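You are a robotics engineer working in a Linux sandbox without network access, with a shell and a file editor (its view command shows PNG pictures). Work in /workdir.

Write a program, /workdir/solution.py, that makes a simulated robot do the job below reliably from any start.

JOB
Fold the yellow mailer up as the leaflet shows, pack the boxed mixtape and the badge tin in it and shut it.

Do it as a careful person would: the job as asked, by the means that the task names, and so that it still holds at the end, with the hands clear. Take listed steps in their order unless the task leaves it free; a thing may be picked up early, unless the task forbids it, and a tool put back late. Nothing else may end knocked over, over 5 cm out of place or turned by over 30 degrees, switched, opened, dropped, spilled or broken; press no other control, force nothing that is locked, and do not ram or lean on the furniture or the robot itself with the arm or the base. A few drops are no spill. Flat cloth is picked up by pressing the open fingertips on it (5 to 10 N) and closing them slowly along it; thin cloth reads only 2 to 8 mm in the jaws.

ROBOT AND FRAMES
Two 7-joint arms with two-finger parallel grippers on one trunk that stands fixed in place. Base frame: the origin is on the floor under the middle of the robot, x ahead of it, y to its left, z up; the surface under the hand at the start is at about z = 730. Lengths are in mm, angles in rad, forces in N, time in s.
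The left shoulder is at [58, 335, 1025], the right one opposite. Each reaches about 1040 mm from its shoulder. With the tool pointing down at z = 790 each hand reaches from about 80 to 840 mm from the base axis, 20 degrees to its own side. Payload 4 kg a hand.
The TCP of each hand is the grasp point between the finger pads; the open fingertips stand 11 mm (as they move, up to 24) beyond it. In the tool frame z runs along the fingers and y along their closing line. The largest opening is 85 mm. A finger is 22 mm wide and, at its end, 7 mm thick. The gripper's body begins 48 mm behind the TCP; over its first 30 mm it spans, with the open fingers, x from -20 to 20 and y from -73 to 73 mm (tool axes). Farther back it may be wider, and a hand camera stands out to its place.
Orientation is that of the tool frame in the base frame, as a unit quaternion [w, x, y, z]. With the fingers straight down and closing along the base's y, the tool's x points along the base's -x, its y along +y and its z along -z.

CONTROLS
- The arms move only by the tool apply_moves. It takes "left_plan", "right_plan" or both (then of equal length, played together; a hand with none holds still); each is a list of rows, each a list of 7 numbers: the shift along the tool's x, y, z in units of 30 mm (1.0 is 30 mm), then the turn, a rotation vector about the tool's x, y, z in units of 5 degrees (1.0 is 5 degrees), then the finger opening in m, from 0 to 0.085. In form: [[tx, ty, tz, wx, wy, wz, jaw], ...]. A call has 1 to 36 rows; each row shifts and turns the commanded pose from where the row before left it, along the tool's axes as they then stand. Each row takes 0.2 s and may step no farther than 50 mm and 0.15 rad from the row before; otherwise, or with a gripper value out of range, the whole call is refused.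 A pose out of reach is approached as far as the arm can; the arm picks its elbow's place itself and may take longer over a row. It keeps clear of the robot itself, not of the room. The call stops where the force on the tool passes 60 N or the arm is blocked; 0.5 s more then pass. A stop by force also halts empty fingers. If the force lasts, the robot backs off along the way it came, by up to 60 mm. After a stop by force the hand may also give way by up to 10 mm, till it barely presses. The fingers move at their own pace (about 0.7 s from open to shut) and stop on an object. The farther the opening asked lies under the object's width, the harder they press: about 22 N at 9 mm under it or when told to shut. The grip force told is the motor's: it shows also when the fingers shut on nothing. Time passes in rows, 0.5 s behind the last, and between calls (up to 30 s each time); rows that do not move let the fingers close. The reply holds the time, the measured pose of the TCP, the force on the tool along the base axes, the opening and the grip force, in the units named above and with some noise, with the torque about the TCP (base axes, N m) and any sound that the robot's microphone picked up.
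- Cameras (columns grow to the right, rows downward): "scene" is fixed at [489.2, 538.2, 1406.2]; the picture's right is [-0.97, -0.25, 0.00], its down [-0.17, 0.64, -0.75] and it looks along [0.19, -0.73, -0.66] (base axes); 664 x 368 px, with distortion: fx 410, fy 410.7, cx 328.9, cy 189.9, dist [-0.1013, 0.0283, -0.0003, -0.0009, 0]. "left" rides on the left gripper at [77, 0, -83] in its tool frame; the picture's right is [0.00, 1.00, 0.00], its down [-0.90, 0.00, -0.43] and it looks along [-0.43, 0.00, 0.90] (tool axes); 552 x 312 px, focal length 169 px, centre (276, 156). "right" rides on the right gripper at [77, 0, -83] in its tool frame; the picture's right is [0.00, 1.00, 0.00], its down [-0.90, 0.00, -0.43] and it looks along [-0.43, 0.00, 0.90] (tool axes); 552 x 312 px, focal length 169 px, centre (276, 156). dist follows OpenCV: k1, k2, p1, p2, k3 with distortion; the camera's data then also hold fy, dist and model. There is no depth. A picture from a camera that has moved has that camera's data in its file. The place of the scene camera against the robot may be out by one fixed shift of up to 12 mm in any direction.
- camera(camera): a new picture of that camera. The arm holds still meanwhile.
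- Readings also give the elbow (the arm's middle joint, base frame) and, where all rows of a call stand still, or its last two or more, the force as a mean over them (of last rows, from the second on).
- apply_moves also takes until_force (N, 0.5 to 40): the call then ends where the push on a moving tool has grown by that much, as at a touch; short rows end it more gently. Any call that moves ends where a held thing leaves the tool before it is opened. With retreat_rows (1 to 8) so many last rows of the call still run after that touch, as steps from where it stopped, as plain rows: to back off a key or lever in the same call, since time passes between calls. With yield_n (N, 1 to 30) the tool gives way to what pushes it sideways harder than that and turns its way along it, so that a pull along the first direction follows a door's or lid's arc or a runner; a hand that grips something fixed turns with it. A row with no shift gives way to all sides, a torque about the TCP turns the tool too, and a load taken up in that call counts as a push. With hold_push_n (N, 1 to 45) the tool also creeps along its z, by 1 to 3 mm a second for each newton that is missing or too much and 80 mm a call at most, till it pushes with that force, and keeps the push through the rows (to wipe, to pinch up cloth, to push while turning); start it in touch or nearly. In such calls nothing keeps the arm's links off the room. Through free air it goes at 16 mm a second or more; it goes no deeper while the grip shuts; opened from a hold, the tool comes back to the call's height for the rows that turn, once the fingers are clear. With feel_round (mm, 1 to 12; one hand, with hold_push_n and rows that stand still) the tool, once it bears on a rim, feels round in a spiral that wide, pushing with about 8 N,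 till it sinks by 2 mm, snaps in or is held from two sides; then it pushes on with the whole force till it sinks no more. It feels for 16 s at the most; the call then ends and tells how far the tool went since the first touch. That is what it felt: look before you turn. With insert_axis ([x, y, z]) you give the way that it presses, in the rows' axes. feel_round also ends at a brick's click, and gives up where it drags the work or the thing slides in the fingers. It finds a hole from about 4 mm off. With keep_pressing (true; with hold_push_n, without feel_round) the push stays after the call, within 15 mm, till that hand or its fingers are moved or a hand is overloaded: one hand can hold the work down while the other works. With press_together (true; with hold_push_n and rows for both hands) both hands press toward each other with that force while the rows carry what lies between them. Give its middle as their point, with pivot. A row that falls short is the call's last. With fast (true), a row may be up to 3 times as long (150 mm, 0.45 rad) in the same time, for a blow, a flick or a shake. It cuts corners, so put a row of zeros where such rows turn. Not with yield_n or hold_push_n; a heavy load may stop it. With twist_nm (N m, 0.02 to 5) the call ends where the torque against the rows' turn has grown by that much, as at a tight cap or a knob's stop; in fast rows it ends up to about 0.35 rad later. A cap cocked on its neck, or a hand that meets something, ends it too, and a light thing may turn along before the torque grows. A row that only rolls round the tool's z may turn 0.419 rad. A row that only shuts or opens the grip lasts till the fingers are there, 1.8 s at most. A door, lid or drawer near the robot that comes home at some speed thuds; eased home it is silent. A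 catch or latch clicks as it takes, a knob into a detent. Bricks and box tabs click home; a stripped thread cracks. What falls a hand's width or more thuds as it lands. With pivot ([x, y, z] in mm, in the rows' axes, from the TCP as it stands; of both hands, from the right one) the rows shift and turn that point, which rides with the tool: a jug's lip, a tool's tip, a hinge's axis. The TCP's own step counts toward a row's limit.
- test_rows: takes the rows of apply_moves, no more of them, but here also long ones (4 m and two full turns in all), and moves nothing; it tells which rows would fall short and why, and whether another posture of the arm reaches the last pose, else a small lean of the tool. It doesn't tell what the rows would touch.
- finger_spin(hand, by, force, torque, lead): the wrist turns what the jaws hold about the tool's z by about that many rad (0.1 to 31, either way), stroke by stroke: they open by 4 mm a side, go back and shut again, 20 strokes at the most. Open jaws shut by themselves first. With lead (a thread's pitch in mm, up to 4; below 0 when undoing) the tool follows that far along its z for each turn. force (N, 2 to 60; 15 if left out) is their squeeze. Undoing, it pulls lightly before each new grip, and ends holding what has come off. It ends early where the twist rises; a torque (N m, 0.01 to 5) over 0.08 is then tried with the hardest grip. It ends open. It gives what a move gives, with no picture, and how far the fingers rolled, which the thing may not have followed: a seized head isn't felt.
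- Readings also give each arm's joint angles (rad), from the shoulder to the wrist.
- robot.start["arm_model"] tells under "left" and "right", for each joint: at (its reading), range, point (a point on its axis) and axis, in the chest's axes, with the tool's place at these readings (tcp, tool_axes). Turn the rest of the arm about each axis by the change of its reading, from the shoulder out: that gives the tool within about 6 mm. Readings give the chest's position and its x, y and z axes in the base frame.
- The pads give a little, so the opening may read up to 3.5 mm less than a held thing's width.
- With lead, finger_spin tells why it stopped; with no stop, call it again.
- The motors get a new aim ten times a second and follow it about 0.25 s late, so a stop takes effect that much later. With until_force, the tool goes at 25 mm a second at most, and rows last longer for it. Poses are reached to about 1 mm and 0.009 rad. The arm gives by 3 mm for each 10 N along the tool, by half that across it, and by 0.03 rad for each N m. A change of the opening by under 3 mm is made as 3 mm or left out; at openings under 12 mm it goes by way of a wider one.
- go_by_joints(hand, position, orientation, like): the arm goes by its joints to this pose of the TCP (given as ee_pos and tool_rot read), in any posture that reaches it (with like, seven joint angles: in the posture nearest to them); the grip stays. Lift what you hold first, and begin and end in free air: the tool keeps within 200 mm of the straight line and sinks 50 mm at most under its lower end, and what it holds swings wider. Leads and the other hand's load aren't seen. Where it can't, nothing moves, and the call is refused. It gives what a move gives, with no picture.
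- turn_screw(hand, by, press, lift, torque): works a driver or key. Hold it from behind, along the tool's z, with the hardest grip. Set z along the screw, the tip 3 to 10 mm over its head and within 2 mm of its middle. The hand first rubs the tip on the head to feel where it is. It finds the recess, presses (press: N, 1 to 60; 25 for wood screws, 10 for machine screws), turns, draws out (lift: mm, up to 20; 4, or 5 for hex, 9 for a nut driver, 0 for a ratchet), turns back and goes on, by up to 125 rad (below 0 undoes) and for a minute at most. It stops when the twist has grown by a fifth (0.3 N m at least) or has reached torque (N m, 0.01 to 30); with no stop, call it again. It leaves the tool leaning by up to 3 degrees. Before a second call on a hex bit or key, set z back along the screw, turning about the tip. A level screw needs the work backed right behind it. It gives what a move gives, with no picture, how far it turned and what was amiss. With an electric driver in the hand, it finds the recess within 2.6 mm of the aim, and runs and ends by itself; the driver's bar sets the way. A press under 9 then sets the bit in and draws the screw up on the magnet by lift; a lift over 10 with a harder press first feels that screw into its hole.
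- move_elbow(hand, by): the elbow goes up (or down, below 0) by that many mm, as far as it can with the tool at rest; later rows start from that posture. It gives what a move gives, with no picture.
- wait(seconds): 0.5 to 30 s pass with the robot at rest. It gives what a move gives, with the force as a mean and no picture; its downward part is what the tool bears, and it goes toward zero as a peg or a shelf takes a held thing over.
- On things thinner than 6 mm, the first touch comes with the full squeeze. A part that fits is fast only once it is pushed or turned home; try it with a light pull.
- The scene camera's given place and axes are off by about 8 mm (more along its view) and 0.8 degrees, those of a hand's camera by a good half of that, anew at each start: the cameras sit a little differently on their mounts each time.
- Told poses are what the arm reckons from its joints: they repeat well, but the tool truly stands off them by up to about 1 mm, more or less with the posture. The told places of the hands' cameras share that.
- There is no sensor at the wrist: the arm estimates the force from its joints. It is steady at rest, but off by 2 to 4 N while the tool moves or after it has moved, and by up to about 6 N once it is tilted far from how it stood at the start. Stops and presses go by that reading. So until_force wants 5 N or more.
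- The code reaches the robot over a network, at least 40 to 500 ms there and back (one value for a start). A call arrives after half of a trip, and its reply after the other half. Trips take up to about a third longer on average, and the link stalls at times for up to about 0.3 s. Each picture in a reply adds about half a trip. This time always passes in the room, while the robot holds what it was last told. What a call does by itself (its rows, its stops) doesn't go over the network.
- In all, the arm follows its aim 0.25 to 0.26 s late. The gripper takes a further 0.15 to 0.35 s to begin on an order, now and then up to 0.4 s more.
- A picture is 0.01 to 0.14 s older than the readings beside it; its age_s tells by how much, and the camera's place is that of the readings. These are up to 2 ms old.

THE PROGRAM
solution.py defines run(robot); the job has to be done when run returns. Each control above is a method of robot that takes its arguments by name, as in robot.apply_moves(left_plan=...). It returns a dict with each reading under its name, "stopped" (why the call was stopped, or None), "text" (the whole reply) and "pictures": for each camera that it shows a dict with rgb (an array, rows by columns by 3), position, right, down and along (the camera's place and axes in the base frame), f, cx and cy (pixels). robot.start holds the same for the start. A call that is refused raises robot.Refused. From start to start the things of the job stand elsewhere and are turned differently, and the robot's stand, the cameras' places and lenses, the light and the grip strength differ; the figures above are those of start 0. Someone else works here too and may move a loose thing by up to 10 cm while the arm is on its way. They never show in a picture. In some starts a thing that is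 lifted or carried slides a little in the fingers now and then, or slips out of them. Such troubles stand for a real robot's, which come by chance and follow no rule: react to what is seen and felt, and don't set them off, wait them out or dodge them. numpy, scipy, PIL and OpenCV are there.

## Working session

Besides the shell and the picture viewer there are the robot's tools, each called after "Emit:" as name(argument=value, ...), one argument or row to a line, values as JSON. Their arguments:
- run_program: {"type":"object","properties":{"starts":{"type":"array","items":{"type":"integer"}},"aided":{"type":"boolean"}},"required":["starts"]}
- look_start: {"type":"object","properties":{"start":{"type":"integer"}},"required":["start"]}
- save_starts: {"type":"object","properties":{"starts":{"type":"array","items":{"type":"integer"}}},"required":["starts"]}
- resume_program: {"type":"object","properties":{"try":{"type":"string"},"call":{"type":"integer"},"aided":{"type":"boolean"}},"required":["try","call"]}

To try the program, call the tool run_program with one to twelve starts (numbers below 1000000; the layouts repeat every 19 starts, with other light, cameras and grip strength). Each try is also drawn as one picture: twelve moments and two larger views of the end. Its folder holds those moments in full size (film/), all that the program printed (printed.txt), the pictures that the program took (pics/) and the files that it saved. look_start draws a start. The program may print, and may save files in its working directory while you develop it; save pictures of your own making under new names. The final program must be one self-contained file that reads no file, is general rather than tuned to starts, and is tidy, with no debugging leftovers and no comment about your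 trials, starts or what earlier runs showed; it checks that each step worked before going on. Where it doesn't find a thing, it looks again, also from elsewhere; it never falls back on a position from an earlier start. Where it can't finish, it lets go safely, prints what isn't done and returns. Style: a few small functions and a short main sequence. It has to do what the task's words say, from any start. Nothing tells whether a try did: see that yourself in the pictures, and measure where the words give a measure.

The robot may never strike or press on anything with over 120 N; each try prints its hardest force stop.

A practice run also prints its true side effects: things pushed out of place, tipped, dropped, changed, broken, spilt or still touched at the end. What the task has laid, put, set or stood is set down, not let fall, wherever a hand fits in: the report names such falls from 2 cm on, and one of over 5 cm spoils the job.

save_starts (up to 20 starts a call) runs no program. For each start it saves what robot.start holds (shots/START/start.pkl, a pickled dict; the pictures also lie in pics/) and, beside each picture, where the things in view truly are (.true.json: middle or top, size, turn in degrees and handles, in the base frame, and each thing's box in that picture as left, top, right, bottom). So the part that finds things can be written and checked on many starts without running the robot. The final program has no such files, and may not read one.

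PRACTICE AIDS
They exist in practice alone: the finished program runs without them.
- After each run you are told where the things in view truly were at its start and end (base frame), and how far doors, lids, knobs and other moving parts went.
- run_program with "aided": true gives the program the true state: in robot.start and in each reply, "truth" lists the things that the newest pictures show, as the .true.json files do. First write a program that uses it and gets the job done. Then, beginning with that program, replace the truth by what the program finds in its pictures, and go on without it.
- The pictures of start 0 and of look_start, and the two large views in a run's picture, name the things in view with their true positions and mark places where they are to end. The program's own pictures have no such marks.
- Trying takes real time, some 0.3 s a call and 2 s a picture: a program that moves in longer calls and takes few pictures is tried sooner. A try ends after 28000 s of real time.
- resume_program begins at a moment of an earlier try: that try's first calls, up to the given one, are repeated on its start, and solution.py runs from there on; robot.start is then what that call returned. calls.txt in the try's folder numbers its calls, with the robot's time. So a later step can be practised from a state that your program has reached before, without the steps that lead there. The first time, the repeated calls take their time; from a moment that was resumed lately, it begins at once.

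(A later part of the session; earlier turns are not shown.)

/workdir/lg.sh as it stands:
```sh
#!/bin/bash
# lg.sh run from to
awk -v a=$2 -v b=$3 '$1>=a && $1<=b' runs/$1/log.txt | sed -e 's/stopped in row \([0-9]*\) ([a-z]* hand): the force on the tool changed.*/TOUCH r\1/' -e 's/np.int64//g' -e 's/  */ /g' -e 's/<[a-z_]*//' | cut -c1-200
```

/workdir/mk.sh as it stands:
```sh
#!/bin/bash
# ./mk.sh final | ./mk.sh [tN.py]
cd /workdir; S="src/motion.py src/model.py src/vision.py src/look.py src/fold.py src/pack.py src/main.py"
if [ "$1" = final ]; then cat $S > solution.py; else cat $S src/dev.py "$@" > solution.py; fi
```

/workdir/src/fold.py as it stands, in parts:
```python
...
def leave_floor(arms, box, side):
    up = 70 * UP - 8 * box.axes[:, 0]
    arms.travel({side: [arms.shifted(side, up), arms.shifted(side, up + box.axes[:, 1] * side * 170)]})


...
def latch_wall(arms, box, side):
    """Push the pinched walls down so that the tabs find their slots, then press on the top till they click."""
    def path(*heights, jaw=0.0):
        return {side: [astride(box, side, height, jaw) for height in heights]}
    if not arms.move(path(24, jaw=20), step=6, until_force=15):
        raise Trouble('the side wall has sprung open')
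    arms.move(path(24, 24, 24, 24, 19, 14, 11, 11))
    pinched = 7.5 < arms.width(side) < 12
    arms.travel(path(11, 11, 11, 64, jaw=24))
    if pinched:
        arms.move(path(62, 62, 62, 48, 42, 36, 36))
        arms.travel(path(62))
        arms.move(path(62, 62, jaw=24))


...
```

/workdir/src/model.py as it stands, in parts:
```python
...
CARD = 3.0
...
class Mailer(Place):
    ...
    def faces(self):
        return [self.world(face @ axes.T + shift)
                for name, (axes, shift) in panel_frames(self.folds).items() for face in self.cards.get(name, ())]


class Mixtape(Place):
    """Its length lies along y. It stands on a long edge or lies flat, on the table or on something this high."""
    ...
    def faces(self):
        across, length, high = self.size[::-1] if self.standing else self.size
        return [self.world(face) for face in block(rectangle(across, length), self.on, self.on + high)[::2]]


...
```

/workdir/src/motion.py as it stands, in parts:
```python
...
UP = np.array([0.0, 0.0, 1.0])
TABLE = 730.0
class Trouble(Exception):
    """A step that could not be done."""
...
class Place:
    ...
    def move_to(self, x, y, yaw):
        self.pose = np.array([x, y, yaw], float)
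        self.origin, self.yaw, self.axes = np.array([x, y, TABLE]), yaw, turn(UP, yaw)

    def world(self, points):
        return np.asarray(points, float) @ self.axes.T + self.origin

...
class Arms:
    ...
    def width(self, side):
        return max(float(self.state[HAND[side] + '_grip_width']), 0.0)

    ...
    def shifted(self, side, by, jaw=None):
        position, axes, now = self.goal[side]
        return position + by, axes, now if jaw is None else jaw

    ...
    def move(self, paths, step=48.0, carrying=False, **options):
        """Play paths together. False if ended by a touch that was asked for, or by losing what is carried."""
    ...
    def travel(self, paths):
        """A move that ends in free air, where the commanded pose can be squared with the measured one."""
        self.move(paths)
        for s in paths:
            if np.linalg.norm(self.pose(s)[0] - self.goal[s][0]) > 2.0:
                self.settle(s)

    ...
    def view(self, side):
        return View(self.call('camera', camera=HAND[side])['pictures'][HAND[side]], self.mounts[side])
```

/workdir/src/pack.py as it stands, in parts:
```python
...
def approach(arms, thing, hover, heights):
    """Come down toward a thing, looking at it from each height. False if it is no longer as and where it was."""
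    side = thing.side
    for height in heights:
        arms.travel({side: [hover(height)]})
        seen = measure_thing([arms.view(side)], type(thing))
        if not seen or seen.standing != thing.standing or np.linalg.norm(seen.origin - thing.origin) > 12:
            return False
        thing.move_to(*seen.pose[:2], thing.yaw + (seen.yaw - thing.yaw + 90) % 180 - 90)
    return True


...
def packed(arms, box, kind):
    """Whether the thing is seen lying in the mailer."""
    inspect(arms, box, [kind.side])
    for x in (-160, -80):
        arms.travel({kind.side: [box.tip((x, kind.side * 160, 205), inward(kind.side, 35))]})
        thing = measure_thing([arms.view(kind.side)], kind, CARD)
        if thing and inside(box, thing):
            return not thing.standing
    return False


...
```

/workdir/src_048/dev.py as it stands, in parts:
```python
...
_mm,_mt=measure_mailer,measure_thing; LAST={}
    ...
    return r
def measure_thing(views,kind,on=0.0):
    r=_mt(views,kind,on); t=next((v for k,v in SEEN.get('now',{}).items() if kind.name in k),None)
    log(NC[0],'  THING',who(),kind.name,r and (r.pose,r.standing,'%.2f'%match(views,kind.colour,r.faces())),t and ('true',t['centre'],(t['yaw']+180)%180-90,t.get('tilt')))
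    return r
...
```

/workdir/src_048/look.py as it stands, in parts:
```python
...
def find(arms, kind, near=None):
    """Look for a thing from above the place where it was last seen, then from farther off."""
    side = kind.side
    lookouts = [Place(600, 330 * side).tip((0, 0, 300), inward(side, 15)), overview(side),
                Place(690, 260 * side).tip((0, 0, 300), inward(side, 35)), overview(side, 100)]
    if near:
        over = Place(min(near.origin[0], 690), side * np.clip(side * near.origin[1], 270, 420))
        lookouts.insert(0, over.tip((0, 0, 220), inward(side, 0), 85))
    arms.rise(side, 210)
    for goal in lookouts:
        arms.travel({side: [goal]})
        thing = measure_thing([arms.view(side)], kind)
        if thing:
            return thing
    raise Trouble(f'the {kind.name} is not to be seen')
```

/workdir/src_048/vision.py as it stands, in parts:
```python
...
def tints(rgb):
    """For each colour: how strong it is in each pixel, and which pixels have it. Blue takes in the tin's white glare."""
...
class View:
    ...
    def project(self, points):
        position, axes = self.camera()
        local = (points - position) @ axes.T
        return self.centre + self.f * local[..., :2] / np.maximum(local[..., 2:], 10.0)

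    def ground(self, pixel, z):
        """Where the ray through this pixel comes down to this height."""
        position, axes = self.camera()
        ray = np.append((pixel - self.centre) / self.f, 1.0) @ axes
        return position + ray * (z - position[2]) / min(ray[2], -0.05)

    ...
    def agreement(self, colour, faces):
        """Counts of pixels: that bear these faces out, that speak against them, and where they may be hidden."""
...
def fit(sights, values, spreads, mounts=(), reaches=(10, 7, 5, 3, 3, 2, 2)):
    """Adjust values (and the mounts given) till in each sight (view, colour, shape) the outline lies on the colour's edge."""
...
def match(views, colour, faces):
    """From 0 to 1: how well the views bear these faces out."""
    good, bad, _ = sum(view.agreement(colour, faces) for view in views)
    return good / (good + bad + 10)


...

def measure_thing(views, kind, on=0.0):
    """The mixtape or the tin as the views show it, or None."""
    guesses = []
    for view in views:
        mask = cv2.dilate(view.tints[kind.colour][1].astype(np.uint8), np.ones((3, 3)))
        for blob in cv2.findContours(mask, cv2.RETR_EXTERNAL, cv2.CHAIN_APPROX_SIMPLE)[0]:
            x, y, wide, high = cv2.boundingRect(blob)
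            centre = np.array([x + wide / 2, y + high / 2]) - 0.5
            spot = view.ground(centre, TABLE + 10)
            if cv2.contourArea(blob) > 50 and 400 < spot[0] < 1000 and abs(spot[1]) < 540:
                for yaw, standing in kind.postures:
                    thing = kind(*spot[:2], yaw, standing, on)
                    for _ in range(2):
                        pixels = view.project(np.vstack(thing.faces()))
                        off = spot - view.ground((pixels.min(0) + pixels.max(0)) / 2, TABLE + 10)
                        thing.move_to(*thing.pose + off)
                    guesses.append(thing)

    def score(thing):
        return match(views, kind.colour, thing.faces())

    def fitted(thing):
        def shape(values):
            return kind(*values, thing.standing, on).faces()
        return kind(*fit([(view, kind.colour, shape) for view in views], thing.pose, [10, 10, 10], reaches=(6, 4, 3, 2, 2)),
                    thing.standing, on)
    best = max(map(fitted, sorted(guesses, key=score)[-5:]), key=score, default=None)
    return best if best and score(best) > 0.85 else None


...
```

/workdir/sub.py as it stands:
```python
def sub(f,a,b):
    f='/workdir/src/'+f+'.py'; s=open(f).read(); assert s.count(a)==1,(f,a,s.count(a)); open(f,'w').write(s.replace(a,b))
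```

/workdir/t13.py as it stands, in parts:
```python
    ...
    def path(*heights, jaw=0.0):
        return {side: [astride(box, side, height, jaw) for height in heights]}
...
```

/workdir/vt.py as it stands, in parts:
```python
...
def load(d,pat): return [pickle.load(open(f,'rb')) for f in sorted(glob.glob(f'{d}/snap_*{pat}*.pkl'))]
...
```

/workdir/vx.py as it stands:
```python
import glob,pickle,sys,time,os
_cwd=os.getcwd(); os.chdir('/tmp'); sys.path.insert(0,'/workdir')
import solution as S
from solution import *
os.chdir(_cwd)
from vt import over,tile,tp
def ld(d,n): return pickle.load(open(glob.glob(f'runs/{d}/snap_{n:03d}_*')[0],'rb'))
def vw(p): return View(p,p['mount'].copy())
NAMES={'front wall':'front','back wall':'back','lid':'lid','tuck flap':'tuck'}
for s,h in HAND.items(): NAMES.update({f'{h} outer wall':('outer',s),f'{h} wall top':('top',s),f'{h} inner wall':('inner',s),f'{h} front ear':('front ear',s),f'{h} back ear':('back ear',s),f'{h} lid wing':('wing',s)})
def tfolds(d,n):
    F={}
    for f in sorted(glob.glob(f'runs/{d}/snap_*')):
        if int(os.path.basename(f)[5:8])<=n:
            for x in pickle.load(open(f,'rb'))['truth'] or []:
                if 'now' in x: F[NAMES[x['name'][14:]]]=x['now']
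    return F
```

```bash
cd /workdir && python - <<'E'
from sub import sub
sub('fold','''"""Push the pinched walls down so that the tabs find their slots, then press on the top till they click."""''','''"""Slide a light pinch down the walls, which draws the tabs into their slots, then press on the top."""''')
sub('fold',"""    if not arms.move(path(24, jaw=20), step=6, until_force=15):
        raise Trouble('the side wall has sprung open')
    arms.move(path(24, 24, 24, 24, 19, 14, 11, 11))
    pinched = 7.5 < arms.width(side) < 12
    arms.travel(path(11, 11, 11, 64, jaw=24))
    if pinched:
        arms.move(path(62, 62, 62, 48, 42, 36, 36))
        arms.travel(path(62))
        arms.move(path(62, 62, jaw=24))
""","""    arms.move({side: [arms.shifted(side, 0, 22)] * 2})
    if not arms.move(path(30, jaw=22), step=6, until_force=15):
        raise Trouble('the side wall has sprung open')
    arms.move(path(30, 30, 30, 30, 30, 8, 8, jaw=6.5), step=4)
    pinched = 7.5 < arms.width(side) < 12
    arms.travel(path(8, 8, 8, 64, jaw=24))
    if pinched:
        arms.move(path(62, 62, 62, 48, 42, 36, 36))
        arms.travel(path(62))
""")
sub('fold',"up = 70 * UP","up = 90 * UP")
E
./mk.sh; cat vt.py | head -30; python - <<'E'
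from vx import *
p=ld('051_start11',13); v=vw(p)
t=Mixtape(692,231,27,True)
print(v.agreement('pink',t.faces()), match([v],'pink',t.faces()))
import cv2
im=np.array(p['rgb']).copy(); m=v.tints['pink'][1]
im2=im.copy(); im2[m]=(255,0,255)
for f in t.faces(): cv2.polylines(im2,[v.project(f).round().astype(np.int32)],True,(255,255,0),1)
cv2.imwrite('v/a.png',np.hstack([im,im2])[:,:,::-1])
E
```

```text
import glob,pickle,sys,time
from solution import *
np.set_printoptions(precision=2,suppress=True,linewidth=170)
def load(d,pat): return [pickle.load(open(f,'rb')) for f in sorted(glob.glob(f'{d}/snap_*{pat}*.pkl'))]
def tp(p):
    class A: state={'truth':p['truth']}
    M=tplace(A); return np.array([*M.origin[:2],M.yaw])
def over(p,v,solids,colour='yellow',k=3,pad=25):
    im=cv2.resize(np.array(p['rgb'])[:,:,::-1],None,fx=k,fy=k,interpolation=cv2.INTER_CUBIC); w,n=v.outline(solids); P=w@v.project(np.vstack(solids))
    g=v.edge_offsets(colour,P,n,2) if len(P) else []
    for q,e in zip(P,g): cv2.circle(im,tuple(np.round((q+.5)*k-.5).astype(int)),1,(0,0,255) if np.isnan(e) else (255,0,0),-1)
    if not len(P): return im
    lo=np.maximum(P.min(0)-pad,0).astype(int)*k; hi=(P.max(0)+pad).astype(int)*k
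    return im[lo[1]:hi[1],lo[0]:hi[0]]
def tile(ims,cols,S=480):
    T=[]
    for im in ims:
        s=S/max(im.shape[:2]); im=cv2.resize(im,None,fx=s,fy=s,interpolation=cv2.INTER_AREA); t=np.zeros((S,S,3),np.uint8); t[:im.shape[0],:im.shape[1]]=im[:S,:S]; T.append(t)
    while len(T)%cols: T.append(0*T[0])
    cv2.imwrite('v/a.png',np.vstack([np.hstack(T[i:i+cols]) for i in range(0,len(T),cols)]))
flat=lambda v: Mailer(*v).faces()
def toolframe(p):
    ax=np.array([p['right'],p['down'],p['along']]); a=np.arctan2(0.43,0.90); C=np.array([[0,1,0],[-np.cos(a),0,-np.sin(a)],[-np.sin(a),0,np.cos(a)]])
    R=ax.T@C; return np.array(p['position'])-R@[77,0,-83],R
def calib(d):
    mounts={s:np.zeros(6) for s in HAND}; P=load(d,'survey'); V=[View(p,mounts[p['side']]) for p in P]
    F=[(View(p,mounts[p['side']]),'black',lambda v,S=finger_pads(*toolframe(p),p['width']): S) for p in P+load(d,'over_flat') if p['width']>40]
    if F: fit(F,[],[],list(mounts.values()),reaches=(12,8,5))
    g=search(V[:2],Mailer(610,0),240,np.arange(-60,61,5.)); Y=[(w,'yellow',flat) for w in V]
    v=fit(Y,g,[50,50,20],reaches=(10,7,5)); v=fit(Y+F,v,[50,50,20],list(mounts.values()),reaches=(7,5,3,3,2,2))
[1436    0  852] 0.9930843706777317
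```

View /workdir/v/a.png

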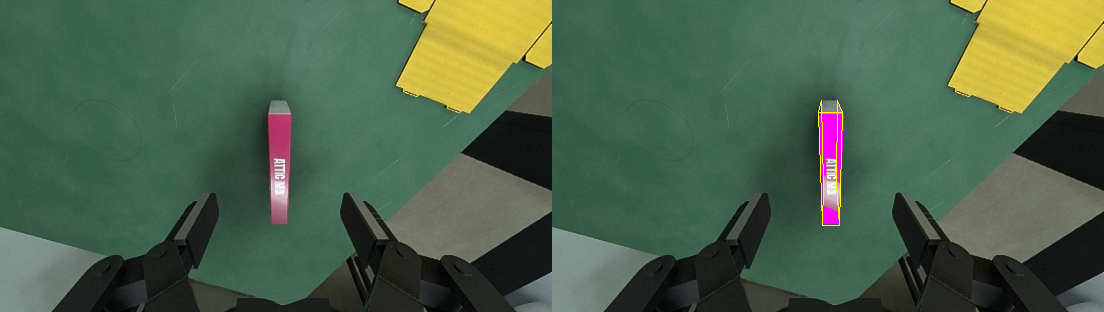

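```bash
cd /workdir && python - <<'E'
from sub import sub
s=open('src/vision.py').read()
a=s.index('def measure_thing'); b=s.index('    def score(thing):')
s=s[:a]+'''def guess_things(view, kind, on):
    """The thing in each of its postures, set on each patch of its colour. Glare may cut a patch in two."""
    mask = view.tints[kind.colour][1].astype(np.uint8)
    masks = [cv2.morphologyEx(mask, cv2.MORPH_CLOSE, np.ones((size, size))) for size in (3, 25)]
    blobs = {cv2.boundingRect(blob) for each in masks
             for blob in cv2.findContours(each, cv2.RETR_EXTERNAL, cv2.CHAIN_APPROX_SIMPLE)[0] if cv2.contourArea(blob) > 25}
    for x, y, wide, high in blobs:
        spot = view.ground(np.array([x + wide / 2, y + high / 2]) - 0.5, TABLE + 10)
        if 400 < spot[0] < 1000 and abs(spot[1]) < 540:
            for yaw, standing in kind.postures:
                thing = kind(*spot[:2], yaw, standing, on)
                for _ in range(2):
                    pixels = view.project(np.vstack(thing.faces()))
                    thing.move_to(*thing.pose + spot - view.ground((pixels.min(0) + pixels.max(0)) / 2, TABLE + 10))
                yield thing


def measure_thing(views, kind, expected=None, on=0.0):
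    """The mixtape or the tin as the views show it, or None."""
    guesses = [thing for view in views for thing in guess_things(view, kind, on)] + [expected] * bool(expected)

'''+s[b:]
open('src/vision.py','w').write(s)
sub('look',"measure_thing([arms.view(side)], kind)","measure_thing([arms.view(side)], kind, near)")
sub('pack',"measure_thing([arms.view(side)], type(thing))","measure_thing([arms.view(side)], type(thing), thing)")
sub('pack',"measure_thing([arms.view(kind.side)], kind, CARD)","measure_thing([arms.view(kind.side)], kind, kind(*box.world((4, kind.berth[1], 0))[:2], box.yaw, on=CARD), CARD)")
sub('dev',"def measure_thing(views,kind,on=0.0):\n    r=_mt(views,kind,on)","def measure_thing(views,kind,expected=None,on=0.0):\n    r=_mt(views,kind,expected,on)")
E
./mk.sh; cat > reg.py <<'E'
from vx import *
import collections
from multiprocessing import Pool
def one(f):
    p=pickle.load(open(f,'rb')); kind=Mixtape if p['side']>0 else Tin
    t=next((x for x in p['truth'] or [] if kind.name in x['name']),None)
    t0=time.time(); r=S._mt([vw(p)],kind,None,CARD if 'packed' in f else 0.0)
    return f,(None if r is None else (r.pose,r.standing)),t and t['centre'],time.time()-t0
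if __name__=='__main__':
    fs=[f for a in sys.argv[1:] for f in sorted(glob.glob(f'runs/{a}*/snap_*')) if any(k in f for k in('_approach','_find','_packed'))]
    E=[]
    for f,r,t,dt in Pool(4).map(one,fs):
        if r is None or t is None: print(f[5:],r,t)
        else:
            e=np.linalg.norm(r[0][:2]-t[:2]); E.append((e,dt))
            if e>4: print(f[5:],r,t,'err %.1f'%e)
    print(len(fs),np.mean(E,0),np.max(E,0))
E
nproc; python reg.py 048 051
```

```text
2
048_start18/snap_013_l_approach-lay_down.pkl (array([606.84, 285.83,  35.39]), True) [604.0, 289.0, 764.0] err 4.2
048_start18/snap_115_l_approach-take_flat.pkl None [644.0, 303.0, 738.0]
048_start3/snap_013_l_approach-lay_down.pkl (array([693.48, 272.13,  32.6 ]), True) [691.0, 276.0, 764.0] err 4.6
051_start10/snap_013_l_approach-lay_down.pkl (array([692.69, 225.24,  31.07]), True) [690.0, 230.0, 764.0] err 5.5
051_start11/snap_013_l_approach-lay_down.pkl None [692.0, 231.0, 764.0]
051_start11/snap_021_l_approach-lay_down.pkl None [692.0, 231.0, 764.0]
051_start11/snap_037_l_approach-lay_down.pkl None [692.0, 231.0, 764.0]
051_start11/snap_053_l_approach-lay_down.pkl None [692.0, 231.0, 764.0]
051_start18/snap_013_l_approach-lay_down.pkl (array([606.87, 286.18,  35.31]), True) [604.0, 289.0, 764.0] err 4.0
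051_start3/snap_148_r_approach-take_flat.pkl None [828.0, -361.0, 740.0]
051_start6/snap_013_l_approach-lay_down.pkl (array([790.73, 274.27,  33.9 ]), True) [788.0, 279.0, 764.0] err 5.5
173 [1.55 0.17] [5.47 0.82]
```

```bash
cd /workdir && python - <<'E'
from vx import *
p=ld('051_start11',13); v=vw(p)
t=Mixtape(691,231.7,26.9,True)
r=S._mt([v],Mixtape,t); print(r and r.pose)
G=sorted(guess_things(v,Mixtape,0),key=lambda g:-match([v],'pink',g.faces()))[:6]
for g in G+[t]:
    q=fit([(v,'pink',lambda x:Mixtape(*x,g.standing).faces())],g.pose,[10,10,10],reaches=(6,4,3,2,2))
    print(g.pose,g.standing,v.agreement('pink',g.faces()),q,v.agreement('pink',Mixtape(*q,g.standing).faces()))
ims=[]
for d,n in (('048_start18',115),('051_start3',148)):
    p=ld(d,n); ims.append(np.array(p['rgb'])[:,:,::-1])
cv2.imwrite('v/a.png',np.hstack(ims))
E
./lg.sh 051_start3 144 156;./lg.sh 048_start18 110 120
```

```text
[690.87 231.72  27.32]
[696.69 216.4   30.  ] True [1203  567 1040] [698.31 217.25  27.42] [1311  445 1038]
[699.93 218.06  20.  ] True [1164  745  935] [698.34 217.23  27.37] [1311  448 1037]
[695.66 215.91  40.  ] True [1040 1176  713] [698.31 217.29  27.44] [1311  442 1039]
[700.89 218.46  10.  ] True [1069 1650  655] [698.22 217.13  26.32] [1287  442 1042]
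[695.01 215.37  50.  ] True [1029 1686  448] [697.74 217.11  29.17] [1292  456 1035]
[701.62 218.53   0.  ] True [1050 2133  447] [698.33 216.9   26.26] [1287  444 1045]
[691.  231.7  26.9] True [1452   16  821] [690.87 231.72  27.32] [1457   16  823]
144 THING find badge tin (array([ 745.5, -340.7, 0. ]), False, '0.98') ('true', [747.0, -341.0, 740.0], 5.0, 0)
145 294s approach l z63 w49.9 F[-1 1 36] r z112 w85.3 F[0 0 0] 
146 THING approach badge tin (array([ 746.3, -340.7, 0. ]), False, '0.99') ('true', [747.0, -341.0, 740.0], 5.0, 0)
147 296s approach l z63 w49.9 F[-1 1 36] r z45 w85.3 F[1 0 0] 
148 THING approach badge tin None ('true', [828.0, -361.0, 740.0], 8.0, 0)
149 297s find l z63 w49.9 F[-1 1 36] r z199 w85.3 F[ 1 -1 -1] 
150 299s find l z63 w49.9 F[-1 1 36] r z220 w85.3 F[-1 0 0] 
151 THING find badge tin (array([ 826.3, -359.8, 0. ]), False, '0.98') ('true', [828.0, -361.0, 740.0], 8.0, 0)
152 302s approach l z63 w49.9 F[-1 1 36] r z135 w85.3 F[ 0 0 -2] 
153 THING approach badge tin (array([ 827.3, -360.2, 0. ]), False, '0.99') ('true', [828.0, -361.0, 740.0], 8.0, 0)
154 303s approach l z63 w49.9 F[ 0 1 36] r z73 w85.3 F[-1 1 1] 
155 THING approach badge tin (array([ 827. , -360.1, 0. ]), False, '0.99') ('true', [828.0, -361.0, 740.0], 8.0, 0)
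156 306s drag l z63 w49.9 F[-1 1 35] r z38 w0.0 F[ 0 1 -1] 
110 250s find l z220 w85.3 F[-1 0 -1] r z63 w50.4 F[-1 -1 36] 
111 THING find mixtape (array([670.9, 382. , -4.4]), False, '0.99') ('true', [669.0, 382.0, 738.0], -4.0, 180)
112 251s approach l z102 w85.3 F[-2 0 -1] r z63 w50.4 F[-1 -1 36] 
113 THING approach mixtape (array([670.7, 381.8, -3.9]), False, '1.00') ('true', [669.0, 382.0, 738.0], -4.0, 180)
114 253s approach l z37 w85.3 F[-1 2 0] r z63 w50.4 F[ 0 -2 36] 
115 THING approach mixtape None ('true', [644.0, 303.0, 738.0], -5.0, 180)
116 256s find l z198 w85.3 F[-1 0 0] r z63 w50.4 F[-1 -2 36] 
117 257s find l z220 w85.3 F[ 0 -2 0] r z63 w50.4 F[-1 -2 36] 
118 THING find mixtape (array([645.5, 302. , -4.5]), False, '0.99') ('true', [644.0, 303.0, 738.0], -5.0, 180)
119 259s approach l z103 w85.3 F[ 1 -2 2] r z63 w50.4 F[-1 -2 36] 
120 THING approach mixtape (array([645.2, 303.2, -4.5]), False, '1.00') ('true', [644.0, 303.0, 738.0], -5.0, 180)
```

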